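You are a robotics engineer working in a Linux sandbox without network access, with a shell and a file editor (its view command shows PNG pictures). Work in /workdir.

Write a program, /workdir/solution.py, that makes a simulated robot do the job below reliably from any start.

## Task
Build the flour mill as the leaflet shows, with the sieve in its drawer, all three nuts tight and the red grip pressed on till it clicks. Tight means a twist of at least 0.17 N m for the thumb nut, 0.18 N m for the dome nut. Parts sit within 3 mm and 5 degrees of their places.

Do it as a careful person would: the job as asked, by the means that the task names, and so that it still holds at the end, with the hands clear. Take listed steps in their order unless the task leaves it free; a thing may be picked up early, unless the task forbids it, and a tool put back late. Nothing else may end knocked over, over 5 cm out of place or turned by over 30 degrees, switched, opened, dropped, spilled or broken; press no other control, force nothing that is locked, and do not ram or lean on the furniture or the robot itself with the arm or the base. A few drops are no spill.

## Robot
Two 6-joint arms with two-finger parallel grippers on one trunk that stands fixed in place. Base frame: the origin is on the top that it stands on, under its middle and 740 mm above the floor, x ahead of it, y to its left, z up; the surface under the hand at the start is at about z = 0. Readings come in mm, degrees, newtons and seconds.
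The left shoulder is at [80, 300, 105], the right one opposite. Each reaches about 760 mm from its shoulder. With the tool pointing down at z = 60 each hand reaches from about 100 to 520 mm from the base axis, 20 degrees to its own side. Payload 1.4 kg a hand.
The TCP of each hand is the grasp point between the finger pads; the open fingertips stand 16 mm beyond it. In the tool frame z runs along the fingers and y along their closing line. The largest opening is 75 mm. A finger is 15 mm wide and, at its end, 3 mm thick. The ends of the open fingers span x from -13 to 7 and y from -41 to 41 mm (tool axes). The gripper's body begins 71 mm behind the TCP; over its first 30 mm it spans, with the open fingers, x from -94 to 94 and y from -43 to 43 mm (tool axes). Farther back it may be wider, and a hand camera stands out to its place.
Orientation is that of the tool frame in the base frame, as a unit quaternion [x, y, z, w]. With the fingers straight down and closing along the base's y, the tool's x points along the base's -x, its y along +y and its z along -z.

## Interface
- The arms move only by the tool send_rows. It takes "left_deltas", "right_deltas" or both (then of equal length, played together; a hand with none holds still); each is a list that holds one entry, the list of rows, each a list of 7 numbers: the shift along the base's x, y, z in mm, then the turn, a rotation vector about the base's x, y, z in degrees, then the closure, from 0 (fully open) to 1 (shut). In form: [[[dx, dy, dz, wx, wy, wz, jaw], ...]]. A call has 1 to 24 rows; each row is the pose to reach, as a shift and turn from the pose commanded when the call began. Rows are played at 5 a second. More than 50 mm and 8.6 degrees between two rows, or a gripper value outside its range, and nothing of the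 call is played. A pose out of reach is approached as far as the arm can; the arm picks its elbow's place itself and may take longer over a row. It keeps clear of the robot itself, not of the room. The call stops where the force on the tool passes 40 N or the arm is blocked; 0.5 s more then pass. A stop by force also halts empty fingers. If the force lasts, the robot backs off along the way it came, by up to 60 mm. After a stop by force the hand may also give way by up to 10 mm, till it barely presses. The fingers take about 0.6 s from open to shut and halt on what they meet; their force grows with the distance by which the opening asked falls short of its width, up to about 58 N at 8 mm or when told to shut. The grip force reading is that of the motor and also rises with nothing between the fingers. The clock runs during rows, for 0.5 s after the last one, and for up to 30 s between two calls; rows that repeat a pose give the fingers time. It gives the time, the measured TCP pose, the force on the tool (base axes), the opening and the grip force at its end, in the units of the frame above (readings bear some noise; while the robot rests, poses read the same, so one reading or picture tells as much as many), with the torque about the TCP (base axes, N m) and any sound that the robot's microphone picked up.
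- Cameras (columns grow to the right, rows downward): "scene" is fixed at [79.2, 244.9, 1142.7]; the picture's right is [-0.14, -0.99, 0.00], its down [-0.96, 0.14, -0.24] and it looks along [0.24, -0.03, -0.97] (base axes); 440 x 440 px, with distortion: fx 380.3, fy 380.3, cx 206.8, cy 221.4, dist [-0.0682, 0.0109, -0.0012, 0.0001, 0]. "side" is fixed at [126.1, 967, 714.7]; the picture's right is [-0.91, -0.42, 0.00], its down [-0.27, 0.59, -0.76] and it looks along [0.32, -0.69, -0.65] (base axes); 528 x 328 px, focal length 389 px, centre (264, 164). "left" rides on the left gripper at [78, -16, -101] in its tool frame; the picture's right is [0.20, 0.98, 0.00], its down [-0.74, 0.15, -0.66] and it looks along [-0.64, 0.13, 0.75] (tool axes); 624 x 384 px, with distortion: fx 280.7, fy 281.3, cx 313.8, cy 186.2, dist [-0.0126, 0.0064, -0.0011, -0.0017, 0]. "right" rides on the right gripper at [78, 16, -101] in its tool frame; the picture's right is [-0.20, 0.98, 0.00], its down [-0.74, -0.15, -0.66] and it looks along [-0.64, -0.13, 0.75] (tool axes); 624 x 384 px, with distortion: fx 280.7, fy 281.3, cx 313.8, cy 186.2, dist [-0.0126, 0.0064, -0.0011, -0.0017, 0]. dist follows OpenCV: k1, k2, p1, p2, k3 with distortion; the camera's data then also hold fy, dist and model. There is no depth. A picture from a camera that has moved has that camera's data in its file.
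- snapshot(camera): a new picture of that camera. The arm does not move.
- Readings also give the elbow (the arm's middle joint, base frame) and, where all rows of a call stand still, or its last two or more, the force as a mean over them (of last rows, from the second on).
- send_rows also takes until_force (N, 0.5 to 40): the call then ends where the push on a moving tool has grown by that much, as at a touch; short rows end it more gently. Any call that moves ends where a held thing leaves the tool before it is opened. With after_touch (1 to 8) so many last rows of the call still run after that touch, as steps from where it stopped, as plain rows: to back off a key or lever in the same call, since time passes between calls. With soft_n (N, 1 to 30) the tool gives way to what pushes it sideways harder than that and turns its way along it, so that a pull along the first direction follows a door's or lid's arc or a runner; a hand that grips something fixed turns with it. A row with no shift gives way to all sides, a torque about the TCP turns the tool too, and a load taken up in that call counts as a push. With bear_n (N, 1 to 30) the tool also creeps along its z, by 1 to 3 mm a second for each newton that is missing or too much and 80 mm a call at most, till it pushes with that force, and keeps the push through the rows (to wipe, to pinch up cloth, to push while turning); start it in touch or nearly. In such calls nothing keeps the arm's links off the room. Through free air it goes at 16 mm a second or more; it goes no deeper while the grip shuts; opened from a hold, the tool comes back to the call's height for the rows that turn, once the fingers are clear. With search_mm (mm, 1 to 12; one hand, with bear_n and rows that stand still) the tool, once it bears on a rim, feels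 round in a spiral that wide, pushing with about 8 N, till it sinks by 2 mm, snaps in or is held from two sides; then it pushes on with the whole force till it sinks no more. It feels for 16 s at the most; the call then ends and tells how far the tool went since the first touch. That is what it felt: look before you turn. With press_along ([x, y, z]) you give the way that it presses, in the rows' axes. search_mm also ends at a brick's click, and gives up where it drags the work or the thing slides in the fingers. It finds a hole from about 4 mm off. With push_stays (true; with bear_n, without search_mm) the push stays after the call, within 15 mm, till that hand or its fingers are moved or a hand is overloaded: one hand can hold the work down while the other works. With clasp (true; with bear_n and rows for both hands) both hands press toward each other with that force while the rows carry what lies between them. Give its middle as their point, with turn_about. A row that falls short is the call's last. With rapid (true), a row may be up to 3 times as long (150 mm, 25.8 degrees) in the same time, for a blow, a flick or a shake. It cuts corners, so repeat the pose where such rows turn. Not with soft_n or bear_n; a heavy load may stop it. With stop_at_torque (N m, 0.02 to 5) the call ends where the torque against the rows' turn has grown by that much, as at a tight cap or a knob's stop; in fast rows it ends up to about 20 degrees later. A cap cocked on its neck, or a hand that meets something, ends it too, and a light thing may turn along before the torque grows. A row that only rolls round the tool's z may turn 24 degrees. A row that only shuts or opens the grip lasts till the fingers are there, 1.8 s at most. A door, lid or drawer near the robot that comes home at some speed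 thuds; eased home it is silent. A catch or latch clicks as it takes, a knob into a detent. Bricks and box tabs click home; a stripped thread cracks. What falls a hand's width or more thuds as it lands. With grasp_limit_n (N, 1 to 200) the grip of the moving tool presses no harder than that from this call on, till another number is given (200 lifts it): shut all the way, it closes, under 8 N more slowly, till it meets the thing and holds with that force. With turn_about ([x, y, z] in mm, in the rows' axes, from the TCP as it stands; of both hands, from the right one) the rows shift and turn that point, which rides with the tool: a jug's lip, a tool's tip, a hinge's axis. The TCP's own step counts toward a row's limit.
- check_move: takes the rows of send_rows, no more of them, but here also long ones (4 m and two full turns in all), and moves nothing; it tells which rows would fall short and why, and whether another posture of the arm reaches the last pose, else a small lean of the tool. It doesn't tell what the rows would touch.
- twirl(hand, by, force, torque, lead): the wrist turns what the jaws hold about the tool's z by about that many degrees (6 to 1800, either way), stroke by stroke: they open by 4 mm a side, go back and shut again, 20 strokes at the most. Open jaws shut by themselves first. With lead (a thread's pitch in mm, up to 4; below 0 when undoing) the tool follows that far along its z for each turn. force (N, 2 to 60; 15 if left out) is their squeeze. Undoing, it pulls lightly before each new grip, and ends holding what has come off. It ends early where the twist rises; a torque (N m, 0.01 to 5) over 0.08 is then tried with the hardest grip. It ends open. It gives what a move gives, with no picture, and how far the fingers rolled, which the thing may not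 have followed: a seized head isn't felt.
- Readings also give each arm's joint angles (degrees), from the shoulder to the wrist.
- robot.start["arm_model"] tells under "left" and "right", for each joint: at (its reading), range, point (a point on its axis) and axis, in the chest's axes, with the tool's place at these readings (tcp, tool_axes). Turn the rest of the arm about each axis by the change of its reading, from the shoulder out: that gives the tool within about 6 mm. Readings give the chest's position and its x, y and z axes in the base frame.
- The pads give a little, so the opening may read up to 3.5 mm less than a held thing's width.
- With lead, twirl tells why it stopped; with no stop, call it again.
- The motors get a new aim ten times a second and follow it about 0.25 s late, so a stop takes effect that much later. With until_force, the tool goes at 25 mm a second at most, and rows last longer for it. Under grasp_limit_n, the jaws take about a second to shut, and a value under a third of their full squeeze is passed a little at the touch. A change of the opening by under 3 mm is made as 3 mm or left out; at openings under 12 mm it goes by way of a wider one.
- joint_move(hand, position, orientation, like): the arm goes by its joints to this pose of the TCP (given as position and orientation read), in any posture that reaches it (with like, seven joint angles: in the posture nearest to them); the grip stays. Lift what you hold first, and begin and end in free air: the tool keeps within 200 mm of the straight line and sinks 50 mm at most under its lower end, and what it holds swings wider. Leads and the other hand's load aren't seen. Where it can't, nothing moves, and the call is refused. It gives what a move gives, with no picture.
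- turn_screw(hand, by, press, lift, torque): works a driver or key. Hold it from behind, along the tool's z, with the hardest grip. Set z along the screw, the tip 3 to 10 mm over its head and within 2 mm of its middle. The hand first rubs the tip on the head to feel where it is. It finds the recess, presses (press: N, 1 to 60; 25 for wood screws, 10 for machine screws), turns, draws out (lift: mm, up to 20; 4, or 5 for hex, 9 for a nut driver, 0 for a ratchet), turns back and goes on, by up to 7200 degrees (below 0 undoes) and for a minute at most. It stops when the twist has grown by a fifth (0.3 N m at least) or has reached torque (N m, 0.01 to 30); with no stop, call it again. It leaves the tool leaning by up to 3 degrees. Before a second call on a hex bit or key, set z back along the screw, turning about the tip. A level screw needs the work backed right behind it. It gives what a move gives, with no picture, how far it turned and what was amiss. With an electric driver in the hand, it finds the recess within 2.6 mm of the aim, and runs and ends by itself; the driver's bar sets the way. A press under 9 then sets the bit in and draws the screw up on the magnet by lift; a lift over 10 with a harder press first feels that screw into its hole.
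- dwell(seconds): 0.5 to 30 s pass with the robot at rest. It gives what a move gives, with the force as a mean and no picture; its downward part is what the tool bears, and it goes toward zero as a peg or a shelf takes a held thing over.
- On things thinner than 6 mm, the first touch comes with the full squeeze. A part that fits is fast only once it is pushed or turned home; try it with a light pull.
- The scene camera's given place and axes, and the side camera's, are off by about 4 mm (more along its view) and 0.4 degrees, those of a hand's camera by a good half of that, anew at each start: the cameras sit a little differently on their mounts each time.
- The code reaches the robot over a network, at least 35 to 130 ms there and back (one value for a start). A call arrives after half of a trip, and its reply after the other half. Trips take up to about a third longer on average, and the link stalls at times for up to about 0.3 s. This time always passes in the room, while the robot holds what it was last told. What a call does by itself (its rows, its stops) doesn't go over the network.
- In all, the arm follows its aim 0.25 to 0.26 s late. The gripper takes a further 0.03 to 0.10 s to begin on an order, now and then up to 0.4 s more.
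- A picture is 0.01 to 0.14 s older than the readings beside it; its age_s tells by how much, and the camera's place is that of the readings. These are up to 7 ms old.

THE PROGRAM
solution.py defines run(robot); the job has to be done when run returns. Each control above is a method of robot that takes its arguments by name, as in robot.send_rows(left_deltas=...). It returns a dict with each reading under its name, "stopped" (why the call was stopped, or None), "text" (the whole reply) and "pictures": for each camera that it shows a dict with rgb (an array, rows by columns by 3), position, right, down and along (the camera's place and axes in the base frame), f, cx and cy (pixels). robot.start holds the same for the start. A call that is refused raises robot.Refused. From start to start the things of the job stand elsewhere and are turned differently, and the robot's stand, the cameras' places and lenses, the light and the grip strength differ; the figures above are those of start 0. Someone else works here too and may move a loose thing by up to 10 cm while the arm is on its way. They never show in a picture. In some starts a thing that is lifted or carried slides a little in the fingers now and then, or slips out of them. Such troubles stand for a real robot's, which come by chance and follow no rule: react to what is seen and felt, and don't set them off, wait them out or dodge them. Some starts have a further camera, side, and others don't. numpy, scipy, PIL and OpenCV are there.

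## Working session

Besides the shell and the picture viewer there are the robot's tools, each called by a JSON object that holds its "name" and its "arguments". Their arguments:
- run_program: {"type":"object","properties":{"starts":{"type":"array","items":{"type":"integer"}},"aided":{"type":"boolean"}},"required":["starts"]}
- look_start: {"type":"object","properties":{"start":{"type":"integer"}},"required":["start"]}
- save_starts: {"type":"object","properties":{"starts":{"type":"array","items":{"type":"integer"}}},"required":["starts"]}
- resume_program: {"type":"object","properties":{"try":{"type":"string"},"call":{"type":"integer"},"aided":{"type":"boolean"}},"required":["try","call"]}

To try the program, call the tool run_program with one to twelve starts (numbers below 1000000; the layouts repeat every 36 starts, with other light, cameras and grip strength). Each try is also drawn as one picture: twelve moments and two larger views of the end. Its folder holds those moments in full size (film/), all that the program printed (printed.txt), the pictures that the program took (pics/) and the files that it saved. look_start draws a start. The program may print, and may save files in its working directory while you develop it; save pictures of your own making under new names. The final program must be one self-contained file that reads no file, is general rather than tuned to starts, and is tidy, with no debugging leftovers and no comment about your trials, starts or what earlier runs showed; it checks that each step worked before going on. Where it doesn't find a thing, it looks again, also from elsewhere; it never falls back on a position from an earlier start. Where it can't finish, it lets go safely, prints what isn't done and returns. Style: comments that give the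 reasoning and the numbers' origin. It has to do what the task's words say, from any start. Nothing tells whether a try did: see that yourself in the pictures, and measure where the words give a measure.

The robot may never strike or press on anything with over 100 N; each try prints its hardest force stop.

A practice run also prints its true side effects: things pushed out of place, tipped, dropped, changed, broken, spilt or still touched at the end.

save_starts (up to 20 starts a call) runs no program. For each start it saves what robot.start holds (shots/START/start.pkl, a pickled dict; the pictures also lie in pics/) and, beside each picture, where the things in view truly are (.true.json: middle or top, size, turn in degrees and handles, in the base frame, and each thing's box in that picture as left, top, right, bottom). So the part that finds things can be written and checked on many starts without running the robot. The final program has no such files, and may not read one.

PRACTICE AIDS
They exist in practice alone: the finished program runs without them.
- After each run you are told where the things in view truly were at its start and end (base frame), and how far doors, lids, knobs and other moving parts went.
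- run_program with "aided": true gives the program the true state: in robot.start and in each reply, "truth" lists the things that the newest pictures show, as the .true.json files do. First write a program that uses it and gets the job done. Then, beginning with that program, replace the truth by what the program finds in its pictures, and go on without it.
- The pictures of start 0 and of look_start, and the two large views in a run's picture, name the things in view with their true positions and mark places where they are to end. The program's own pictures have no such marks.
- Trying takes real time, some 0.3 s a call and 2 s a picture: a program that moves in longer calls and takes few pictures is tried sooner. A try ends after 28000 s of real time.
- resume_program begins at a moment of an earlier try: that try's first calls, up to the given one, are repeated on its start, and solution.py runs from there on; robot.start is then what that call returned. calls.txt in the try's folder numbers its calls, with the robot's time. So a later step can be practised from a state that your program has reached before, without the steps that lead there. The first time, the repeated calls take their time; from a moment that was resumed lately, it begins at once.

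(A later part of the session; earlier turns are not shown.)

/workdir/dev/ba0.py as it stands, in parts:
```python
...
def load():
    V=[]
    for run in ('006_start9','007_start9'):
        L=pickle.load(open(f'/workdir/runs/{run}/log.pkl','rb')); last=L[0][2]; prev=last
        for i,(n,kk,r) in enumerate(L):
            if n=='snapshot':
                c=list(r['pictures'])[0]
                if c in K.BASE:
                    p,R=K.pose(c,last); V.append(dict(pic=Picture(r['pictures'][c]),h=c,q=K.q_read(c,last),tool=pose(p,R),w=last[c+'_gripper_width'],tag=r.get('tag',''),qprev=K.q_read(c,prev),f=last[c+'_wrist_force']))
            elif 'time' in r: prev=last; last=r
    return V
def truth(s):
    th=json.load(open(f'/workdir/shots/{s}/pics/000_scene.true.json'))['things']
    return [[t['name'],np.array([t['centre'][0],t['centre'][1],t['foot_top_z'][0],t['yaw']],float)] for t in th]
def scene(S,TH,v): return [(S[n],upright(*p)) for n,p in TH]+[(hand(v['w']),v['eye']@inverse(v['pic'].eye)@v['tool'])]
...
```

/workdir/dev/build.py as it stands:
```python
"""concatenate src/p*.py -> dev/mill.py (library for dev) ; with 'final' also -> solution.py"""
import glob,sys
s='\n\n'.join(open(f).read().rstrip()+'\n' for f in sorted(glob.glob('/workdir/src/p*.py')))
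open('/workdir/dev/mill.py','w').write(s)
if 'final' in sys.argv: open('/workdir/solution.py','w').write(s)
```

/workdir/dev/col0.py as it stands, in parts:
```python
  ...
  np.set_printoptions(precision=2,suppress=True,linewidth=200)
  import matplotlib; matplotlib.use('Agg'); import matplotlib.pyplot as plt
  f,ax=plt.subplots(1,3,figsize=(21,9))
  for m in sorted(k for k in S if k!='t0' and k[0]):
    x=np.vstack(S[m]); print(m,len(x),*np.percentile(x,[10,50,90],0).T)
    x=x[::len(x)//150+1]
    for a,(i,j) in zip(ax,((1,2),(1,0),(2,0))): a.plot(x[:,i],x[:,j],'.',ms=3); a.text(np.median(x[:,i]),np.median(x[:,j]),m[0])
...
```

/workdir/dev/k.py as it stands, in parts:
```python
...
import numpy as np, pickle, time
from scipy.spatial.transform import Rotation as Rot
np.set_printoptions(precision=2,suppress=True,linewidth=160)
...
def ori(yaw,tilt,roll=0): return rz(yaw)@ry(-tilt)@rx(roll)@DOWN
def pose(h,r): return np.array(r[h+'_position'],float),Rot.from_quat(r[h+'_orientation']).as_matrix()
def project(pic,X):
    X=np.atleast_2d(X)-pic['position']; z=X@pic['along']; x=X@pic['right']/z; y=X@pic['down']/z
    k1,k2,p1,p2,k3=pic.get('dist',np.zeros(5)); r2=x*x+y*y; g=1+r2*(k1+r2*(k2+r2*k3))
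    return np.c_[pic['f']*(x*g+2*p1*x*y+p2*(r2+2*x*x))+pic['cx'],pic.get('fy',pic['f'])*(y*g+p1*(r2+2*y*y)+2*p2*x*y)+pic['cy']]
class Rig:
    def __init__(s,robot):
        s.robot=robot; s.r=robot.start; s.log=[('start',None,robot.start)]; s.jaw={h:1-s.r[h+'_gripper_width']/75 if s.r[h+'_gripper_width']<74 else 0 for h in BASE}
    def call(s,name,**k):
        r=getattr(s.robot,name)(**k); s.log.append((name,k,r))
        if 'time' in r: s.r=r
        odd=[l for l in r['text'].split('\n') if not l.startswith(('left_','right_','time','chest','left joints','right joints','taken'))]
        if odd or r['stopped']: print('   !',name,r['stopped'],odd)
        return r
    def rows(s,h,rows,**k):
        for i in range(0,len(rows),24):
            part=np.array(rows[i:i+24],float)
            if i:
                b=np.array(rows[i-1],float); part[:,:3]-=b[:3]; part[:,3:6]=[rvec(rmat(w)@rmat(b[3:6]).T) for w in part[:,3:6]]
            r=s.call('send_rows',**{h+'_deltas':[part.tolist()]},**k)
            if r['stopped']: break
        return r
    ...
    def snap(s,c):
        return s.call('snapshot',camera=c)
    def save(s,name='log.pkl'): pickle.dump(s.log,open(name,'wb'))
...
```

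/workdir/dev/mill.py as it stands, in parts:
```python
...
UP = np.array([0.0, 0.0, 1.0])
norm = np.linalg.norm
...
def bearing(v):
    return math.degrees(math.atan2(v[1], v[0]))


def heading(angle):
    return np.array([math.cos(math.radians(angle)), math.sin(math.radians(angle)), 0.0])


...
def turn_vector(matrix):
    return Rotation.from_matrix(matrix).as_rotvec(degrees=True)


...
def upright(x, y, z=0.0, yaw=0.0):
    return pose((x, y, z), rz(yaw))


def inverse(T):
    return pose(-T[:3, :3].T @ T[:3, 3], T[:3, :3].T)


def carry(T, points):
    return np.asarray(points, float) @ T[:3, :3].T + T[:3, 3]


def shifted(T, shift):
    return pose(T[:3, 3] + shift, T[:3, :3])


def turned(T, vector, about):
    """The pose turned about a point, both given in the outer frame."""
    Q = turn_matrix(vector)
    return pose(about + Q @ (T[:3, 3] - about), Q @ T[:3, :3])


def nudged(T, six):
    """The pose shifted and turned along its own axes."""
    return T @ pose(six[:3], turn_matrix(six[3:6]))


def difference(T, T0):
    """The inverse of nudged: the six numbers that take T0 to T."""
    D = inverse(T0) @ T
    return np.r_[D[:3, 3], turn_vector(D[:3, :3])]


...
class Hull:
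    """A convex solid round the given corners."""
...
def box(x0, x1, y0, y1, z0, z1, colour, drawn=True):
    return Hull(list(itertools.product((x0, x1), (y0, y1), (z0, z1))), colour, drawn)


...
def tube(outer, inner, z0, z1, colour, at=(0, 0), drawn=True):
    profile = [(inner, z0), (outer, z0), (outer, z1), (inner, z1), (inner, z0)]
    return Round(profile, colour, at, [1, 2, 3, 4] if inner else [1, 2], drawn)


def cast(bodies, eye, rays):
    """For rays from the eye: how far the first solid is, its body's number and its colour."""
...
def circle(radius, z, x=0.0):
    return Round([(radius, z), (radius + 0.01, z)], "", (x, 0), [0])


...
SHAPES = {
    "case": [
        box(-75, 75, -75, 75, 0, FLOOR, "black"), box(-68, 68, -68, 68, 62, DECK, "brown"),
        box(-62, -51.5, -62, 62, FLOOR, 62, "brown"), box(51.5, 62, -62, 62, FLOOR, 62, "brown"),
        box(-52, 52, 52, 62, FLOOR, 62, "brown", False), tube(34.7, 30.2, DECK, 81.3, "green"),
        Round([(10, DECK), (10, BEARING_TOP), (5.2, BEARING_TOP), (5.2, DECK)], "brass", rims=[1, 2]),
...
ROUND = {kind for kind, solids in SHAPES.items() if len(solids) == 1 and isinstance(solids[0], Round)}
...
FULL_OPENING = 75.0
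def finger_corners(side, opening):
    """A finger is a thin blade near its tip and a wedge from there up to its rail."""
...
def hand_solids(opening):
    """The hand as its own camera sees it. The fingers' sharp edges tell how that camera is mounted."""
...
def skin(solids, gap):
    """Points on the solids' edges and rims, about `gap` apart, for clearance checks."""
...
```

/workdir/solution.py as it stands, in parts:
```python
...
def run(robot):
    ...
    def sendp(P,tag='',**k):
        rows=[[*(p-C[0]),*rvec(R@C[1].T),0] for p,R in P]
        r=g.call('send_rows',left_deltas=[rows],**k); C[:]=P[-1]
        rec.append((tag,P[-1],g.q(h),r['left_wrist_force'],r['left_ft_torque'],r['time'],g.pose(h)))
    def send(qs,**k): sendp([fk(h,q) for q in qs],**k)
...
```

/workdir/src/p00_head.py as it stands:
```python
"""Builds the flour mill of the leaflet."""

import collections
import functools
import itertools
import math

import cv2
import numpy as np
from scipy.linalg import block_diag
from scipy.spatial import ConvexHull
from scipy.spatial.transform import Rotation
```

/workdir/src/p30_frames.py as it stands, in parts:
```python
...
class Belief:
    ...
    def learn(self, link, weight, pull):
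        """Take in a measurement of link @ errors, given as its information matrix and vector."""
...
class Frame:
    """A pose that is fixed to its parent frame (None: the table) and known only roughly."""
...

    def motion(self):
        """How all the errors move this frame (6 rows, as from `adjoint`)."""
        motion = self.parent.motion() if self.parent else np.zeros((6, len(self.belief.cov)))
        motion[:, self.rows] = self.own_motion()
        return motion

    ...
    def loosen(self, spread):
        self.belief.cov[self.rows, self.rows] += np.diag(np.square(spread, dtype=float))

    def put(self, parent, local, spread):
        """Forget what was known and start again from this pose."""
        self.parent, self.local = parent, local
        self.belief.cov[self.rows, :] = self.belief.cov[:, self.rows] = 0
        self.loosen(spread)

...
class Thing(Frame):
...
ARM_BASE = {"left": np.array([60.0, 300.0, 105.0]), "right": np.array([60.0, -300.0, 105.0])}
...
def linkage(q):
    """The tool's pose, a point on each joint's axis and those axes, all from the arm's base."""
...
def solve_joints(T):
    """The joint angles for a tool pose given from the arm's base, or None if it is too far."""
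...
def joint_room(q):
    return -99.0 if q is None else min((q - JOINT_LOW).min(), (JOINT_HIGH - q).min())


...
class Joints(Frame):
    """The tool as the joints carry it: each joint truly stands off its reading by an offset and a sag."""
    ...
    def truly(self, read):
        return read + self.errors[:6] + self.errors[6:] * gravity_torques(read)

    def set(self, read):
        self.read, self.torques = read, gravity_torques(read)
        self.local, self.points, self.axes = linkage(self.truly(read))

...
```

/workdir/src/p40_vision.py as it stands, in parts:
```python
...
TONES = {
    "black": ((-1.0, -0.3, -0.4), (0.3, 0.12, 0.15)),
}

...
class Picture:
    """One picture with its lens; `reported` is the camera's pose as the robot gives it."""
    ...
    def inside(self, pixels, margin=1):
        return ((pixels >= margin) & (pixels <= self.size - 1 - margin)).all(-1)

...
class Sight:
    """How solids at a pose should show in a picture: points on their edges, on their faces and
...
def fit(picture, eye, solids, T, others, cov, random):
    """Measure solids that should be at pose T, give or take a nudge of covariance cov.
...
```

```bash
cd /workdir; export PYTHONPATH=$PYTHONPATH:/workdir/tmp:/workdir/dev:/workdir/src OMP_NUM_THREADS=1; python - <<'E'
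s=open('dev/col0.py').read()
s=s[:s.index("  import matplotlib")]+'''  for m in sorted(k for k in S if k!='t0' and k[0]):
    x=np.vstack(S[m]); print(m,len(x),*np.percentile(x,[10,50,90],0).T, np.polyfit(x[:,0],x[:,1:],1)[0])
'''
open('dev/col0.py','w').write(s)
E
python dev/col0.py | tail -32
```

```text
right [5.01 0.33 0.46]
right [4.87 0.38 0.51]
left [4.94 0.37 0.55]
right [4.85 0.38 0.54]
right [4.81 0.36 0.43]
right [4.74 0.41 0.55]
('black', 'crank') 209 [-1.2  -0.86 -0.52] [-0.32 -0.25 -0.2 ] [-0.44 -0.39 -0.33] [-0.13 -0.12]
('black', 'mill case') 4058 [-1.6  -1.04 -0.76] [-0.29 -0.24 -0.17] [-0.46 -0.4  -0.33] [-0.08 -0.03]
('black', 'pillar') 4635 [-1.17 -1.03 -0.83] [-0.19 -0.06  0.02] [-0.35 -0.21 -0.11] [-0.28 -0.27]
('brass', 'flour drawer') 30 [-0.82 -0.21  0.43] [-0.15  0.27  0.51] [0.31 0.78 0.93] [-0.53 -0.45]
('brass', 'mill case') 639 [-1.26 -0.87 -0.16] [0.14 0.44 0.7 ] [0.23 0.56 1.01] [-0.37 -0.27]
('brass', 'thumb nut') 2043 [-0.7  -0.19  0.17] [0.09 0.26 0.45] [0.39 0.74 1.11] [-0.41 -0.41]
('brown', 'flour drawer') 1477 [-0.89 -0.68 -0.43] [0.32 0.39 0.44] [0.04 0.12 0.2 ] [-0.11 -0.15]
('brown', 'mill case') 4548 [-0.9  -0.39  0.  ] [0.29 0.38 0.45] [-0.02  0.12  0.24] [-0.05  0.  ]
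('copper', 'copper spacer') 2060 [-0.93 -0.43 -0.24] [0.77 0.86 0.98] [0.23 0.38 0.57] [-0.26 -0.13]
('cream', 'grinding cone') 1819 [-0.17  0.19  0.49] [-0.22 -0.17 -0.11] [-0.3  -0.24 -0.15] [-0.13 -0.15]
('green', 'bridge bar') 1116 [-0.89 -0.39 -0.19] [-0.98 -0.81 -0.64] [-0.14 -0.08 -0.02] [-0.19 -0.11]
('green', 'mill case') 1157 [-1.08 -0.88 -0.41] [-0.74 -0.62 -0.43] [-0.17 -0.05  0.01] [-0.14 -0.2 ]
('green', 'mill hopper') 2674 [-0.97 -0.75 -0.34] [-0.95 -0.68 -0.52] [-0.26 -0.06  0.02] [ 0.05 -0.36]
('grey', 'grinding ring') 2498 [-0.91 -0.7  -0.21] [-0.25 -0.11 -0.02] [-0.41 -0.23 -0.07] [-0.18 -0.23]
('hand', '') 5340 [-1.08 -0.73 -0.1 ] [-0.27 -0.19 -0.06] [-0.4  -0.31 -0.13] [-0.04 -0.04]
('mesh', 'flour sieve') 1971 [-0.2   0.06  0.25] [-0.29 -0.27 -0.22] [-0.4  -0.38 -0.32] [-0.1  -0.11]
('mirror', 'dome nut') 1935 [-0.23  0.09  0.54] [-0.29 -0.06  0.08] [-0.39 -0.13  0.11] [-0.3 -0.4]
('red', 'grip') 1045 [-0.99 -0.67 -0.18] [0.83 1.18 1.43] [-0.36 -0.16 -0.  ] [-0.3 -0.4]
('steel', 'crank') 34 [-0.52 -0.32  0.26] [-0.2  -0.07  0.02] [-0.32 -0.15  0.04] [-0.22 -0.34]
('steel', 'flour sieve') 2307 [-0.42 -0.2   0.07] [-0.26 -0.09  0.02] [-0.41 -0.23 -0.02] [-0.33 -0.46]
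('steel', 'mill case') 798 [-0.44 -0.25  0.11] [-0.23 -0.03  0.15] [-0.36 -0.14 -0.02] [-0.48 -0.42]
('steel', 'mill shaft') 1647 [-0.39 -0.21  0.07] [-0.23 -0.02  0.09] [-0.35 -0.16 -0.  ] [-0.43 -0.44]
('table', '') 5320 [-0.25  0.01  0.16] [-0.06 -0.    0.06] [-0.08  0.    0.05] [-0.01  0.11]
('white', 'bearing bush') 2547 [-0.35  0.35  0.65] [-0.31 -0.24 -0.17] [-0.39 -0.33 -0.24] [-0.11 -0.11]
('wood', 'flour drawer') 2580 [-0.51 -0.23  0.01] [0.14 0.19 0.25] [0.07 0.13 0.19] [-0.12 -0.11]
('wood', 'rack') 4065 [-0.51 -0.06  0.2 ] [0.06 0.13 0.2 ] [0.01 0.09 0.17] [-0.15 -0.15]
```

```bash
cd /workdir; python - <<'E'
s=open('src/p40_vision.py').read()
s=s.replace('''    "black": ((-1.0, -0.3, -0.4), (0.3, 0.12, 0.15)),
''','''    "black": ((-1.05, -0.18, -0.33), (0.35, 0.11, 0.12)),
    "brass": ((-0.25, 0.28, 0.72), (0.42, 0.15, 0.24)),
    "brown": ((-0.48, 0.38, 0.12), (0.35, 0.07, 0.10)),
    "copper": ((-0.50, 0.86, 0.39), (0.30, 0.11, 0.14)),
    "cream": ((0.18, -0.17, -0.24), (0.26, 0.055, 0.07)),
    "green": ((-0.68, -0.70, -0.07), (0.33, 0.18, 0.12)),
    "grey": ((-0.60, -0.13, -0.23), (0.28, 0.10, 0.12)),
    "mesh": ((0.04, -0.26, -0.37), (0.22, 0.06, 0.07)),
    "red": ((-0.62, 1.15, -0.17), (0.33, 0.24, 0.15)),
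    "white": ((0.25, -0.24, -0.32), (0.40, 0.07, 0.07)),
    "wood": ((-0.17, 0.16, 0.11), (0.25, 0.05, 0.07)),
''')
open('src/p40_vision.py','w').write(s)
E
cat > src/p50_arm.py <<'E'
# ----------------------------------------------------------------------------
# Moving an arm. Poses here are true poses as far as the belief knows them;
# they are turned into the robot's own terms only when rows are sent.
# ----------------------------------------------------------------------------


class Trouble(Exception):
    """A step did not work; it may be tried again."""


SLACK = np.array([0.6, 0.6, 0.6, 0.17, 0.17, 0.17])  # what the arm's error model leaves unexplained


def read_pose(reply, side):
    return pose(reply[side + "_position"], Rotation.from_quat(reply[side + "_orientation"]).as_matrix())


class Arm:
    def __init__(self, world, side):
        self.world, self.side, belief = world, side, world.belief
        start = world.robot.start
        self.origin = pose(ARM_BASE[side])
        self.aim = self.read = read_pose(start, side)  # commanded and measured pose, in the robot's terms
        self.base = Frame(belief, None, self.origin, [5, 5, 5, 1, 1, 0.3])
        self.joints = Joints(belief, self.base)
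        self.joints.set(solve_joints(inverse(self.origin) @ self.read))
        self.tool = Frame(belief, self.joints, np.eye(4), SLACK)
        self.mount = inverse(self.read) @ Picture(start["pictures"][side]).reported
        self.eye = Frame(belief, self.tool, self.mount, [1.4, 1.4, 3.2, 0.2, 0.2, 0.2])
        self.opening = self.width = float(start[side + "_gripper_width"])  # asked and measured
        self.force, self.torque = np.zeros(3), np.zeros(3)
        self.held = None

    @property
    def pose(self):
        return self.tool.pose

    def note(self, read):
        """Take in a new reading. The farther the arm went, the less the old slack tells of the new."""
        q = solve_joints(inverse(self.origin) @ read)
        if q is None:
            return
        way = norm(q - self.joints.read)
        self.read = read
        self.joints.set(q)
        if way > 0.1:
            keep, cov, rows = math.exp(-way / 20), self.world.belief.cov, self.tool.rows
            cov[rows, :] *= keep
            cov[:, rows] *= keep
            self.tool.local = nudged(np.eye(4), keep * difference(self.tool.local, np.eye(4)))
            self.tool.loosen(SLACK * math.sqrt(1 - keep * keep))
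            self.joints.loosen([0.004 * math.sqrt(way)] * 6 + [0] * 6)

    def joints_for(self, T):
        """The joint readings at which the tool truly stands at T; None where it can't."""
        q = solve_joints(inverse(self.base.pose) @ T @ inverse(self.tool.local))
        return None if q is None else 2 * q - self.joints.truly(q - self.joints.errors[:6]) - self.joints.errors[:6]

    def radial(self, place):
        return bearing(place - self.origin[:3, 3])

    def command(self, q):
        return self.origin @ linkage(q)[0]

    def rows(self, aims, openings):
        return [[*(T[:3, 3] - self.aim[:3, 3]).tolist(), *turn_vector(T[:3, :3] @ self.aim[:3, :3].T).tolist(),
                 float(np.clip(1 - opening / FULL_OPENING, 0, 1))] for T, opening in zip(aims, openings)]

    def send(self, aims, openings=None, **options):
        """Play rows; returns why they stopped early, if they did."""
        openings = openings or [self.opening] * len(aims)
        for i in range(0, len(aims), 24):
            part = slice(i, i + 24)
            reply = self.world.call("send_rows", **{self.side + "_deltas": [self.rows(aims[part], openings[part])]},
                                    **options)
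            stopped = reply["stopped"] or next((key for key in reply if "out of reach" in key), None)
            self.aim, self.opening = aims[part][-1], openings[part][-1]
            # After a stop, or where the tool gave way, the robot's command is where the tool is.
            if stopped or "bear_n" in options or "soft_n" in options:
                self.aim = self.read
            if stopped:
                return stopped
        return None

    def grip(self, opening, **options):
        self.send([self.aim], [opening], **options)
        return self.width

    def follow(self, corners, step=30.0, turn=6.0, **options):
        """Go through these joint readings, straight between them in joint space."""
        q, aims = solve_joints(inverse(self.origin) @ self.aim), []
        for goal in corners:
            probe = [self.command(q + (goal - q) * t) for t in np.linspace(0, 1, 9)]
            moves = np.array([difference(b, a) for a, b in zip(probe, probe[1:])])
            n = int(8.3 * max(norm(moves[:, :3], axis=1).max() / step, norm(moves[:, 3:], axis=1).max() / turn)) + 1
            aims += [self.command(q + (goal - q) * k / n) for k in range(1, n + 1)]
            q = goal
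        # Half a step at each end, so that the soft arm neither jerks nor swings on.
        if len(aims) > 1:
            aims = [between(self.aim, aims[0], 0.4), *aims[:-1], between(aims[-2], aims[-1], 0.7), aims[-1]]
        return self.send(aims + aims[-1:], **options)

    def aim_for(self, T):
        q = self.joints_for(T)
        if joint_room(q) < 0.3:
            raise Trouble("out of reach")
        return self.command(q)

    def line_to(self, aim, step, start=None):
        start = self.aim if start is None else start
        move = difference(aim, start)
        n = int(max(norm(move[:3]) / step, norm(move[3:]) / 4.0)) + 1
        return [between(start, aim, k / n) for k in range(1, n + 1)]

    def move(self, T, step=15.0, **options):
        """Straight to the true pose T."""
        aims = self.line_to(self.aim_for(T), step)
        return self.send(aims + aims[-1:], **options)

    def push(self, T, step=15.0, **options):
        """Move the command by as much as the tool is short of T, keeping the lag that friction gives."""
        want = self.aim_for(T)
        aim = pose(self.aim[:3, 3] + want[:3, 3] - self.read[:3, 3],
                   want[:3, :3] @ self.read[:3, :3].T @ self.aim[:3, :3])
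        aims = self.line_to(aim, step)
        return self.send(aims + aims[-1:], **options)


def between(T0, T1, t):
    return nudged(T0, difference(T1, T0) * t)
E
cat > src/p55_clear.py <<'E'
# ----------------------------------------------------------------------------
# Keeping clear of things.
# ----------------------------------------------------------------------------


class Body:
    """Solids with points on their edges, for measuring the gap to another body."""

    def __init__(self, solids, gap=6.0):
        self.solids = [s for s in solids if s.reach > 0 and s.colour]
        self.points = skin(self.solids, gap)
        self.middle = (self.points.min(0) + self.points.max(0)) / 2
        self.reach = norm(self.points - self.middle, axis=1).max()

    def distance(self, points, enough):
        """The least distance of the points from this body, or `enough` if it is more."""
        points = points[np.square(points - self.middle).sum(1) < (self.reach + enough) ** 2]
        for solid in self.solids if len(points) else ():
            near = points[np.square(points - solid.middle).sum(1) < (solid.reach + max(enough, 0)) ** 2]
            if len(near):
                enough = min(enough, solid.distance(near).min())
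        return enough

    def gap(self, T, other, other_T, enough):
        D = inverse(T) @ other_T
        if norm(carry(D, other.middle) - self.middle) > self.reach + other.reach + enough:
            return enough
        enough = self.distance(carry(D, other.points), enough)
        return other.distance(carry(inverse(D), self.points), enough)


@functools.lru_cache(maxsize=None)
def body_of(kind):
    return Body(SHAPES[kind])


@functools.lru_cache(maxsize=None)
def fingers_body(opening):
    return Body([Hull(c, "hand") for side in (-1, 1) for c in finger_corners(side, opening)], 8.0)


# The rails, the motor on the roll axis and the camera on its boom, as the other hand's camera shows them.
PALM = Body([box(-94, 10, -45, 45, -100, -62, "hand"), tube(32, 0, -170, -100, "hand", (-44, 0)),
             box(0, 75, -30, 30, -135, -108, "hand"), box(68, 100, -35, 35, -135, -95, "hand")], 12.0)
LINK_RADIUS = 42.0


def link_points(base, q, first=1):
    """Points along the middles of an arm's links."""
    points = carry(base, linkage(q)[1][first:5])
    return np.vstack([a + np.outer(np.linspace(0, 1, int(norm(b - a) / 25) + 2), b - a)
                      for a, b in zip(points, points[1:])])


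class Space:
    """What one arm has to keep clear of, as things stand now."""

    def __init__(self, arm, without=()):
        world = arm.world
        self.arm, self.base = arm, arm.base.pose
        self.bodies = [(body_of(t.kind), t.pose) for t in world.things
                       if t.known and t not in without and not t.rides_on(arm.tool)] + world.obstacles
        other = world.other(arm)
        self.bodies += [(PALM, other.pose), (fingers_body(round(other.width)), other.pose)]
        self.links = link_points(other.base.pose, other.joints.read, 0)
        self.middles = np.array([carry(T, body.middle) for body, T in self.bodies])
        self.reaches = np.array([body.reach for body, _ in self.bodies])

    def gap_of(self, body, T, enough):
        near = norm(self.middles - carry(T, body.middle), axis=1) < self.reaches + body.reach + enough
        for i in np.flatnonzero(near):
            enough = body.gap(T, *self.bodies[i], enough)
        return enough

    def gap(self, q, opening, load=(), enough=15.0, tips=True):
        """The least gap at these joint readings. `load` lists (body, pose in the tool's frame).
        Without `tips` the fingers and the load may be at the table."""
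        q = self.arm.joints.truly(q)
        T = self.base @ linkage(q)[0]
        links = link_points(self.base, q)
        for body, at in [(PALM, T), (fingers_body(round(opening)), T)] + [(b, T @ G) for b, G in load]:
            if tips or body is PALM:
                enough = min(enough, carry(at, body.points)[:, 2].min())
            # The palm is allowed 4 mm less, as the big joints' errors act on it by a long lever.
            enough = self.gap_of(body, at, enough + 4) - 4 if body is PALM else self.gap_of(body, at, enough)
        own = np.vstack([self.base[:3, 3] - np.outer((0, 35, 70), UP), links[:9]])
        hand = carry(T, PALM.points[::5])
        enough = min(enough, cdist(hand, np.vstack([own, self.links])).min() - LINK_RADIUS - 10,
                     cdist(links, self.links).min() - 2 * LINK_RADIUS - 10)
        near = cdist(self.middles, links).min(1) < self.reaches + LINK_RADIUS + enough
        for i in np.flatnonzero(near):
            body, at = self.bodies[i]
            enough = body.distance(carry(inverse(at), links), enough + LINK_RADIUS) - LINK_RADIUS
        return enough

    def free_between(self, q0, q1, margin, opening, load):
        """Is the straight way in joint space clear? The wider a gap, the longer the next stride."""
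        speed = np.abs(q1 - q0) @ np.radians([560, 560, 420, 260, 210, 150])  # bounds any point's way
        t = 0.0
        while t < 1:
            gap = self.gap(q0 + t * (q1 - q0), opening, load, 60.0)
            if gap < margin:
                return False
            t += max(10.0, 1.5 * (gap - margin)) / max(speed, 1.0)
        return True

    def route(self, goal, random):
        """Joint readings to go through to the goal: straight if possible, else over the top."""
        arm = self.arm
        opening, load, start = arm.width, arm.load(), arm.joints.read
        margin = min(14.0, self.gap(start, opening, load) - 2, self.gap(goal, opening, load) - 2)

        def raised(q, height, inward=0.0):
            T = self.base @ linkage(q)[0]
            out = heading(arm.radial(T[:3, 3]))
            T = shifted(T, UP * height - out * inward)
            for lean in (0, 8, 16, 24, 32, 44)[:3 if arm.keeps_level() else 6]:  # leaning out reaches higher
                high = arm.joints_for(turned(T, np.cross(out, UP) * lean, T[:3, 3]))
                if joint_room(high) > 2:
                    return high
            return None

        @functools.lru_cache(maxsize=None)
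        def free(a, b):
            return self.free_between(np.array(a), np.array(b), margin, opening, load)

        low = [(self.base @ linkage(q)[0])[2, 3] for q in (start, goal)]
        ways = [[]] + [[raised(q, max(0, level - z), inward) for q, z in zip((start, goal), low)]
                       for inward in (0, 60) for level in (110, 150, 190, 230, 270, 310)]
        for attempt in range(300):
            if attempt >= len(ways):
                t = random.uniform(0.2, 0.8)
                ways.append([raised(start, random.uniform(10, 200), random.uniform(-40, 100)),
                             raised(start + t * (goal - start), random.uniform(40, 260), random.uniform(-40, 160)),
                             raised(goal, random.uniform(10, 200), random.uniform(-40, 100))])
            way = [start] + [q for q in ways[attempt] if q is not None] + [goal]
            legs = [(tuple(a), tuple(b)) for a, b in zip(way, way[1:])]
            if all(free(*leg) for leg in legs):
                return way[1:]
        raise Trouble("no clear way")
E
python - <<'E'
s=open('/workdir/src/p00_head.py').read()
s=s.replace("from scipy.spatial.transform","from scipy.spatial.distance import cdist\nfrom scipy.spatial.transform")
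open('/workdir/src/p00_head.py','w').write(s)
s=open('/workdir/src/p30_frames.py').read()
s=s.replace('''    def motion(self):
        """How all''','''    def rides_on(self, frame):
        return self.parent is not None and (self.parent is frame or self.parent.rides_on(frame))

    def motion(self):
        """How all''')
open('/workdir/src/p30_frames.py','w').write(s)
s=open('/workdir/src/p50_arm.py').read()
s=s.replace('''    def radial(self, place):''','''    def load(self):
        return [(body_of(t.kind), inverse(self.pose) @ t.pose) for t in self.world.things if t.rides_on(self.tool)]

    def keeps_level(self):
        return len(self.load()) > 1

    def radial(self, place):''')
s=s.replace('''    def aim_for(self, T):''','''    def travel(self, T):
        """To the true pose T, round whatever is in the way."""
        goal = self.joints_for(T)
        if joint_room(goal) < 0.3:
            raise Trouble("out of reach")
        stopped = self.follow(Space(self).route(goal, self.world.random))
        if stopped:
            raise Trouble(f"the {self.side} arm was stopped on its way: {stopped}")

    def aim_for(self, T):''')
open('/workdir/src/p50_arm.py','w').write(s)
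E
cat > src/p60_world.py <<'E'
# ----------------------------------------------------------------------------
# The world as the program knows it, and how pictures improve that.
# ----------------------------------------------------------------------------

KIT = ["case", "drawer", "sieve", "rack", "shaft", "pillar", "pillar", "cone", "ring", "hopper", "bridge",
       "thumb nut", "thumb nut", "bush", "spacer", "crank", "dome nut", "grip"]


def lying(kind, shift, turn):
    """The spread of a thing that lies flat on the table."""
    return np.array([shift, shift, 0.05, 0.05, 0.05, 0 if kind in ROUND else turn])


class World:
    def __init__(self, robot):
        self.robot, self.belief = robot, Belief()
        self.random = np.random.default_rng(0)
        self.things = [Thing(self.belief, kind) for kind in KIT]
        self.obstacles = []
        self.arms = {side: Arm(self, side) for side in ARM_BASE}
        self.tones, self.heard = {}, ""

    def all(self, kind):
        return [thing for thing in self.things if thing.kind == kind]

    def the(self, kind):
        return self.all(kind)[0]

    def other(self, arm):
        return next(a for a in self.arms.values() if a is not arm)

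    def call(self, name, **arguments):
        try:
            reply = getattr(self.robot, name)(**arguments)
        except self.robot.Refused as refusal:
            raise Trouble(f"{name} was refused: {refusal}") from None
        for side, arm in self.arms.items():
            if side + "_position" in reply:
                arm.note(read_pose(reply, side))
                arm.width = float(reply[side + "_gripper_width"])
                arm.force = np.array(reply.get(side + "_mean force", reply[side + "_wrist_force"]), float)
                arm.torque = np.array(reply[side + "_ft_torque"], float)
        return reply

    def hiders(self, but=None):
        """All that may stand between a camera and a thing."""
        bodies = [(t.solids, t.pose) for t in self.things if t.known and t is not but]
        return bodies + [([s for s in hand_solids(round(arm.width, 1)) if s.reach], arm.pose)
                         for arm in self.arms.values()]

    def balance(self, picture, camera, eye):
        """Cameras differ in brightness and colour cast, so colours are judged against the table's."""
        pixels = np.stack(np.meshgrid(*(np.arange(4, n, 12) for n in picture.size)), -1).reshape(-1, 2)
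        rays = picture.rays(pixels) @ eye[:3, :3].T
        x, y, _ = (eye[:3, 3] - rays * (eye[2, 3] / np.minimum(rays[:, 2:], -1e-6))).T
        bare = (x > 0) & (x < 500) & (np.abs(y) < 500)
        bare[bare] = cast(self.hiders(), eye[:3, 3], rays[bare])[1] < 0
        if bare.sum() > 60 or camera not in self.tones and bare.any():
            self.tones[camera] = np.median(picture.tone[pixels[bare, 1], pixels[bare, 0]], axis=0)
        picture.table = self.tones.get(camera, np.median(picture.tone, axis=(0, 1)))

    def snapshot(self, arm):
        picture = Picture(self.call("snapshot", camera=arm.side)["pictures"][arm.side])
        arm.note(picture.reported @ inverse(arm.mount))  # given to more digits than the reading
        self.balance(picture, arm.side, arm.eye.pose)
        return picture

    def set_mount(self, arm, picture):
        """The fingers are at a known place in the tool's frame: they show how the camera sits."""
        link = self.belief.link(arm.tool, arm.eye)
        found = fit(picture, arm.eye.pose, hand_solids(round(arm.width, 1)), arm.pose, [],
                    link @ self.belief.cov @ link.T, self.random)
        if found and found.edge > 0.4:
            self.belief.learn(link, found.weight, found.pull)

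    def measure(self, picture, eye, thing):
        """Fit one thing to a picture and learn from it. True if it was seen, False if it is not
        where it should be, None if it is out of view."""
        link = self.belief.link(thing, eye)
        cov = link @ self.belief.cov @ link.T
        found = fit(picture, eye.pose, thing.solids, thing.pose, self.hiders(thing), cov, self.random)
        if found is None or found.count < 20:
            return None
        surprise = found.nudge @ np.linalg.solve(cov + 1e-4 * np.eye(6), found.nudge)
        good = found.edge > 0.42 and (found.fill is None or found.fill > 0.25) and surprise < 36
        self.log_fit(picture, eye, thing, found, surprise, good)
        if good:
            self.belief.learn(link, found.weight, found.pull)
        return bool(good)

    def log_fit(self, *details):
        pass

    def look(self, arm, *wanted):
        """Take a picture with a hand's camera and measure all that it shows, large and near things
        first. Tells for each thing whether it was seen."""
        picture = self.snapshot(arm)
        eye = inverse(arm.eye.pose)
        order = []
        for thing in self.things:
            if thing.known:
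                body = body_of(thing.kind)
                middle = carry(eye @ thing.pose, body.middle)
                size = body.reach / norm(middle) * picture.focal[0]
                near = norm(middle) < 420 and middle[2] > 0 and picture.inside(picture.project(middle), -size)
                if near or thing in wanted:
                    order.append((size * (1.0 if thing.solids[0].colour in TONES else 0.2), thing))
        order.sort(key=lambda item: -item[0])
        return {thing: self.measure(picture, arm.eye, thing) for _, thing in order}
E
cat > dev/h.py <<'E'
"""dev harness: logging, overlays, truth, checkpoints"""
import sys,os,time,pickle,json,traceback,glob
sys.path.insert(0,'/workdir/dev')
import mill; from mill import *
from k import watchdog
np.set_printoptions(precision=1,suppress=True,linewidth=170)
KIND={'mill case':'case','flour drawer':'drawer','flour sieve':'sieve','mill shaft':'shaft','grinding cone':'cone','grinding ring':'ring','mill hopper':'hopper','bridge bar':'bridge','bearing bush':'bush','copper spacer':'spacer'}
LOG=[None]; N=[0]; T0=time.time()
def log(*a):
    if LOG[0] is None: LOG[0]=open('log.txt','w')
    print(*a,file=LOG[0],flush=True)
def tpose(t):
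    k=KIND.get(t['name'],t['name']); T=upright(t['centre'][0],t['centre'][1],t['foot_top_z'][0],t['yaw'])
    if k=='drawer': T=T@pose((0,20,0))
    if k=='crank': T=T@pose((-42,0,0))
    return k,T
def from_truth(w,things,grip=None,sig=2.0):
    seen={}
    for t in things:
        k,T=tpose(t)
        if k not in SHAPES: continue
        th=w.all(k)[seen.get(k,0)]; seen[k]=seen.get(k,0)+1; th.put(None,T,lying(k,sig,2)); th.known=True
    s=w.the('shaft').place; ps=sorted((p.place for p in w.all('pillar')),key=lambda p:norm(p-s))
    r=w.the('rack'); r.put(None,upright(ps[0][0],ps[0][1],0,bearing(s-ps[1])-90),lying('rack',sig,2)); r.known=True
    if grip: g=w.the('grip'); g.put(None,upright(*grip),lying('grip',4,0)); g.known=True
def overlay(w,pic,eye,res,z=2):
    im=cv2.resize(pic.rgb[:,:,::-1],None,fx=z,fy=z,interpolation=cv2.INTER_CUBIC)
    for t,ok in res.items():
        if ok is None: continue
        s=Sight(pic,eye,t.solids,t.pose,w.hiders(t))
        for u in s.pixels(s.points): cv2.circle(im,tuple(np.round((u+.5)*z-.5).astype(int)),0 if ok else 1,(255,255,0) if ok else (255,0,255),-1)
    return im[::-1,::-1].copy()
class Tap:
    """wraps robot: numbers and logs calls"""
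    def __init__(s,robot): s.robot=robot; s.start=robot.start; s.Refused=robot.Refused; s.last=robot.start
    def __getattr__(s,name):
        def f(**k):
            N[0]+=1
            try: r=getattr(s.robot,name)(**k)
            except s.Refused as e: log(N[0],name,'REFUSED',e); raise
            if 'truth' in r: s.truth=r['truth']
            if name=='send_rows':
                h=[x for x in k if x.endswith('_deltas')][0]; rows=k[h][0]; h=h[:-7]
                odd=[l for l in r['text'].split('\n') if not l.startswith(('left_','right_','time','chest','left joints','right joints','truth'))]
                log(N[0],f"t={r['time']:.0f}",h[0],len(rows),'d',np.array(rows[-1][:6]),'j%.2f'%rows[-1][6],{a:b for a,b in k.items() if not a.endswith('_deltas')} or '','got',np.array(r[h+'_position'])-s.last[h+'_position'],'p',r[h+'_position'],'w',r[h+'_gripper_width'],'F',np.array(r.get(h+'_mean force',r[h+'_wrist_force'])),'M',r[h+'_ft_torque'],odd or '',r['stopped'] or '')
            elif name!='snapshot': log(N[0],name,{a:b for a,b in k.items() if not a.endswith('_deltas')},[l for l in r['text'].split('\n') if not l.startswith(('left_','right_','time','chest','left joints','right joints','truth'))])
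            if 'time' in r: s.last=r
            return r
        return f
FITS=[]
def log_fit(self,picture,eye,thing,found,surprise,good): FITS.append(f"{thing.kind}{'' if good else ' BAD'} n{found.count} e{found.edge:.2f} f{-1 if found.fill is None else found.fill:.2f} s{surprise:.0f} d{norm(found.nudge[:3]):.1f}")
World.log_fit=log_fit
_look=World.look; _snap=World.snapshot
def snap(self,arm): self.lastpic=_snap(self,arm); return self.lastpic
def look(self,arm,*wanted,**k):
    FITS.clear(); t=time.time(); res=_look(self,arm,*wanted,**k)
    log(N[0],'look',f'{time.time()-t:.1f}s',' | '.join(FITS))
    if SAVE[0]: os.makedirs('ov',exist_ok=True); cv2.imwrite(f'ov/{N[0]:04d}.jpg',overlay(self,self.lastpic,arm.eye.pose,res),[1,88])
    return res
SAVE=[True]
World.look=look; World.snapshot=snap
def checkpoint(obj,w,name):
    r,p=w.robot,getattr(w,'lastpic',None); w.robot=None; w.lastpic=None
    pickle.dump((N[0],obj),open(f'ck_{name}.pkl','wb')); w.robot=r; log('== checkpoint',name,'call',N[0],f'real {time.time()-T0:.0f}s')
def restore(path):
    N[0],obj=pickle.load(open(path,'rb')); return obj
E
cat > dev/t1.py <<'E'
"""replay run 006 through the estimator"""
from h import *
import h
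L=pickle.load(open('/workdir/runs/006_start9/log.pkl','rb'))+pickle.load(open('/workdir/runs/007_start9/log.pkl','rb'))[1:]
class Fake:
    start=L[0][2]; Refused=RuntimeError; r=None
    def snapshot(s,camera): return s.r
    def send_rows(s): return s.r
R=Fake(); w=World(R); from_truth(w,json.load(open('/workdir/shots/9/pics/000_scene.true.json'))['things'],(374.5,-305.4))
for s,a in w.arms.items(): w.set_mount(a,Picture(R.start['pictures'][s])); print(difference(a.eye.local,a.mount))
for i,(n,k,r) in enumerate(L[1:]):
    R.r=r; N[0]=i
    if n=='send_rows': w.call(n)
    elif n=='snapshot' and k['camera'] in w.arms: w.look(w.arms[k['camera']])
for a in w.arms.values(): print(a.joints.errors.round(2).tolist(),difference(a.base.local,a.origin),difference(a.eye.local,a.mount))
E
export PYTHONPATH=$PYTHONPATH:/workdir/tmp:/workdir/dev:/workdir/src OMP_NUM_THREADS=1; python dev/build.py; mkdir -p tmp/t1; cd tmp/t1; time python ../../dev/t1.py; head -c 7000 log.txt
```

```text
[ 1.7  1.3 -0.1  0.   0.1  0.1]
[-0.2 -0.  -1.2  0.   0.   0. ]
[-0.62, 0.07, -0.1, -2.6, 1.49, -1.37, 0.0, 0.05, 0.07, 0.38, 0.76, 0.0] [-9.8 -1.4  1.1 -0.  -0.9 -0. ] [ 1.7  1.4 -0.3  0.1  0.1  0.1]
[0.17, 0.11, -0.06, -0.56, -0.74, 0.41, 0.0, 0.05, 0.07, 0.43, 0.79, 0.0] [-1.9  0.3  0.2  0.1 -0.9  0. ] [-0.2  0.1 -1.1  0.   0.1  0. ]
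3 look 0.5s case n597 e0.74 f0.63 s4 d25.3 | cone n74 e0.73 f0.53 s0 d1.2 | bush n59 e0.86 f0.62 s0 d1.0 | spacer n60 e0.82 f0.66 s0 d0.9 | dome nut n29 e0.50 f-1.00 s0 d1.4
5 look 0.7s case n866 e0.72 f0.64 s5 d2.0 | rack BAD n76 e0.79 f0.21 s1 d2.4 | cone n85 e0.78 f0.60 s1 d0.7 | pillar n26 e0.88 f0.40 s0 d1.0 | spacer n72 e0.80 f0.59 s1 d0.4 | bush n74 e0.83 f0.51 s0 d0.4 | thumb nut n49 e0.77 f0.37 s0 d0.9 | dome nut n51 e0.43 f-1.00 s0 d0.1
7 look 0.6s case n798 e0.79 f0.69 s3 d2.3 | rack BAD n157 e0.84 f0.23 s1 d1.6 | pillar n71 e0.88 f0.31 s1 d1.3 | pillar n65 e0.85 f0.41 s0 d0.6 | spacer n27 e0.90 f0.79 s1 d0.3 | bush n88 e0.82 f0.57 s2 d0.5 | thumb nut n60 e0.84 f0.53 s1 d0.6 | shaft n110 e0.71 f-1.00 s0 d0.9 | dome nut n66 e0.55 f-1.00 s3 d0.7
9 look 0.5s case n948 e0.74 f0.67 s4 d1.7 | drawer BAD n181 e0.72 f0.22 s2 d1.2 | rack BAD n30 e0.64 f0.14 s0 d1.4 | pillar n49 e0.85 f0.42 s2 d0.7 | cone n47 e0.47 f0.51 s1 d0.4 | spacer n64 e0.82 f0.52 s0 d0.2 | bush n67 e0.81 f0.46 s1 d0.3 | shaft n83 e0.62 f-1.00 s3 d1.4 | dome nut n48 e0.55 f-1.00 s1 d0.3
11 look 0.5s case n648 e0.79 f0.69 s1 d0.9 | rack n107 e0.82 f0.32 s1 d1.7 | cone n112 e0.71 f0.57 s1 d0.4 | pillar n62 e0.87 f0.53 s1 d0.4 | pillar n53 e0.83 f0.46 s1 d0.3 | spacer n75 e0.82 f0.65 s0 d0.2 | bush n74 e0.83 f0.41 s1 d0.3
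13 look 0.5s case n899 e0.75 f0.70 s3 d1.5 | rack n141 e0.75 f0.55 s2 d1.2 | drawer n101 e0.70 f0.38 s1 d1.7 | pillar n80 e0.84 f0.43 s0 d0.5 | pillar n71 e0.84 f0.39 s0 d0.1 | cone n28 e0.81 f0.73 s1 d0.4 | spacer n46 e0.84 f0.77 s0 d0.0 | sieve n177 e0.67 f0.34 s2 d2.8
15 look 0.4s case n362 e0.74 f0.68 s5 d2.3 | rack n145 e0.86 f0.35 s1 d0.6 | pillar n23 e0.96 f0.47 s1 d0.3 | ring n141 e0.71 f0.33 s1 d2.3 | bush n84 e0.85 f0.59 s1 d0.4 | spacer n72 e0.82 f0.81 s1 d0.3 | thumb nut n61 e0.81 f0.48 s0 d0.3 | shaft n75 e0.65 f-1.00 s1 d0.3 | dome nut n70 e0.47 f-1.00 s3 d0.5
17 look 0.3s case n695 e0.76 f0.69 s2 d1.1 | bush n63 e0.82 f0.49 s0 d0.1 | spacer n63 e0.80 f0.73 s0 d0.2 | dome nut n45 e0.51 f-1.00 s0 d0.2
19 look 0.5s case n637 e0.81 f0.66 s2 d1.3 | drawer n194 e0.77 f0.53 s3 d0.6 | rack n136 e0.86 f0.36 s1 d0.3 | bridge n179 e0.82 f0.72 s3 d1.7 | pillar n65 e0.84 f0.58 s0 d0.1 | pillar n60 e0.86 f0.57 s0 d0.1 | spacer n72 e0.78 f0.77 s1 d0.2 | bush n80 e0.82 f0.44 s0 d0.1 | sieve n239 e0.45 f0.55 s3 d0.9
21 look 0.4s case n922 e0.71 f0.65 s5 d2.0 | rack BAD n99 e0.76 f0.15 s2 d0.6 | pillar n65 e0.87 f0.34 s2 d0.7 | pillar n59 e0.80 f0.30 s1 d0.4 | spacer n22 e0.91 f0.75 s0 d0.1 | bush n74 e0.85 f0.62 s1 d0.3 | thumb nut n53 e0.82 f0.43 s0 d0.1 | shaft n57 e0.59 f-1.00 s2 d0.5 | dome nut BAD n49 e0.42 f-1.00 s0 d0.1
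23 look 0.4s case n332 e0.67 f0.67 s2 d0.7 | rack n171 e0.80 f0.45 s1 d0.4 | pillar n70 e0.85 f0.41 s1 d0.3 | pillar n62 e0.85 f0.44 s0 d0.1 | ring BAD n152 e0.72 f0.22 s5 d1.1 | bush n30 e0.91 f0.70 s2 d0.5 | thumb nut n64 e0.81 f0.51 s3 d0.6 | shaft n106 e0.66 f-1.00 s1 d0.3 | thumb nut n33 e0.78 f0.35 s0 d1.2
25 look 0.3s drawer n509 e0.62 f0.31 s2 d1.7 | case n519 e0.76 f0.59 s2 d0.5 | cone n33 e0.68 f0.34 s1 d0.3 | sieve n313 e0.66 f0.55 s13 d1.0 | spacer n53 e0.74 f0.28 s0 d0.1
27 look 0.3s case n689 e0.79 f0.63 s1 d0.3 | drawer n158 e0.82 f0.60 s0 d0.1 | pillar n62 e0.86 f0.55 s0 d0.1 | pillar n58 e0.87 f0.49 s0 d0.1 | sieve n192 e0.53 f0.65 s3 d0.5
29 look 0.4s case n754 e0.79 f0.66 s2 d1.4 | rack n119 e0.75 f0.29 s0 d0.1 | pillar n62 e0.86 f0.50 s0 d0.1 | pillar n59 e0.90 f0.28 s0 d0.0 | bush n64 e0.86 f0.64 s1 d0.3 | spacer n67 e0.81 f0.77 s2 d0.4 | thumb nut n49 e0.83 f0.45 s0 d0.1 | shaft n88 e0.68 f-1.00 s0 d0.1 | dome nut n49 e0.55 f-1.00 s1 d0.3
31 look 0.5s case n787 e0.77 f0.64 s2 d0.9 | rack n145 e0.84 f0.32 s1 d0.3 | pillar n21 e0.70 f0.42 s0 d0.2 | ring n139 e0.73 f0.44 s1 d0.5 | spacer n75 e0.81 f0.64 s0 d0.1 | bush n90 e0.78 f0.55 s1 d0.3 | thumb nut n46 e0.81 f0.42 s1 d0.3 | sieve BAD n134 e0.40 f0.18 s6 d0.9 | shaft n100 e0.70 f-1.00 s0 d0.1 | dome nut n31 e0.48 f-1.00 s2 d0.3
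33 look 0.4s case n468 e0.80 f0.67 s2 d1.3 | drawer n302 e0.81 f0.62 s2 d0.4 | rack n180 e0.84 f0.33 s3 d0.7 | pillar n41 e0.84 f0.63 s0 d0.1 | cone n59 e0.81 f0.42 s1 d0.2 | pillar n65 e0.84 f0.56 s0 d0.1 | spacer n81 e0.80 f0.79 s1 d0.2 | sieve n63 e0.42 f-1.00 s1 d0.3 | shaft n58 e0.77 f-1.00 s0 d0.2
35 look 0.4s case n584 e0.80 f0.61 s1 d0.7 | cone n92 e0.73 f0.69 s0 d0.1 | pillar n31 e0.88 f0.41 s0 d0.2 | pillar n56 e0.84 f0.51 s0 d0.2 | spacer n72 e0.82 f0.67 s0 d0.1 | bush n31 e0.79 f0.45 s0 d0.1 | sieve n186 e0.57 f0.44 s4 d0.4 | thumb nut n55 e0.82 f0.47 s0 d0.2 | dome nut n55 e0.45 f-1.00 s0 d0.1
37 look 0.3s case n785 e0.79 f0.58 s2 d1.4 | bush n64 e0.82 f0.36 s0 d0.3 | sieve BAD n116 e0.53 f0.25 s13 d1.6 | spacer n64 e0.81 f0.75 s1 d0.2 | dome nut n46 e0.59 f-1.00 s1 d0.3
39 look 0.4s case n519 e0.76 f0.68 s2 d0.9 | rack n153 e0.84 f0.36 s1 d0.3 | pillar n65 e0.83 f0.42 s0 d0.2 | ring n136 e0.71 f0.27 s2 d0.6 | spacer n56 e0.83 f0.78 s1 d0.3 | bush n84 e0.85 f0.51 s0 d0.1 | thumb nut n59 e0.83 f0.38 s0 d0.1 | shaft n110 e0.69 f-1.00 s0 d0.1 | dome nut n62 e0.58 f-1.00 s1 d0.3
41 look 0.3s case n53 e0.60 f-1.00 s0 d0.3 | rack n159 e0.81 f0.33 s0 d0.4 | pillar n62 e0.88 f0.26 s1 d0.3 | pillar n59 e0.85 f0.36 s0 d0.2 | bush n60 e0.86 f0.58 s0 d0.1 | thumb nut n49 e0.80 f0.48 s0 d0.2 | shaft n104 e0.66 f-1.00 s0 d0.1 | dome nut n52 e0.50 f-1.00 s1 d0.3
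43 look 0.3s rack n220 e0.81 f0.38 s1 d0.7 | pillar n82 e0.85 f0.38 s1 d0.3 | pillar n74 e0.82 f0.43 s0 d0.1 | ring BAD n84 e0.79 f0.17 s2 d0.5 | bush n81 e0.88 f0.63 s1 d0.3 | thumb nut n63 e0.82 f0.48 s0 d0.1 | shaft n64 e0.64 f-1.00 s0 d0.1 | thumb nut n48 e0.81 f0.42 s0 d0.2 | dome nut n67 e0.54 f-1.00 s0 d0.1
45 look 0.4s case n687 e0.74 f0.65 s3 d1.5 | rack n77 e0.66 f0.33 s0 d0.1 | pillar n58 e0.84 f0.33 s0 d0.1 | spacer n74 e0.80 f0.57 s1 d0.3 | bush n74 e0.79 f0.52 s0 d0.0 | shaft n84 e0.64 f-1.00 s1 d0.2 | thumb nut n50 e0.83 f0.29 s0 d0.2 | dome nut n52 e0.56 f-1.00 s0 d0.0
47 look 0.4s case n447 e0.75 f0.59 s2 d1.0 | rack n176 e0.85 f0.36 s0 d0.1 | pillar n71 e0.83 f0.55 s0 d0.0 | pillar n65 e0.85 f0.50 s0 d0.1 | ring n143 e0.73 f0.29 s2 d0.6 | bush n90 e0.79 f0.49 s1 d0.2 | thumb nut n64 e0.82 f0.37 s0 d0.2 | shaft n107 e0.73 f-1.00 s0 d0.1
49 look 0.5s case n534 e0.72 f0.73 s2 d1.0 | rack n195 e0.72 f0.49 s1 d0.4 | pillar n74 e0.88 f0.41 s0 d0.1 | pillar n70 e0.88 f0.33 s1 d0.2 | ring n171 e0.75 f0.34 s11 d1.4 | cone n51 e0.77 f0.60 s2 d0.5 | bush n74 e0.86 f0.54 s2 d0.2 | grip n49 e0.88 f0.52 s0 d0.9 | spacer n73 e0.78 f0.75 s0 d0.1 | shaft n88 e0.68 f-1.00 s1 d0.1 | sieve BAD n67 e0.41 f0.65 s4 d0.6 | thumb nut n38 e0.79 f0.51 s1 d0.4
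51 look 0.4s case n568 e0.74 f0.64 s2 d1.3 | rack n115 e0.72 f0.31 s0 d0.1 | pillar BAD n68 e0.82 f0.22 s0 d0.2 | ring n134 e0.70 f0.39 s4 d0.8 | spacer n22 e0.91 f0.78 s1 d0.2 | bush n83 e0.81 f0.58 s0 d0.2 | shaft n115 e0.67 f-1.00 s0 d0.2 | thumb nut n56 e0.84 f0.35 s1 d0.2 | dome nut n56 e0.49 f-1.00 s1 d0.3
53 look 0.5s case n482 e0.83 f0.61 s3 d1.2 | draw
real	0m54.155s
user	0m45.721s
sys	0m0.629s
```

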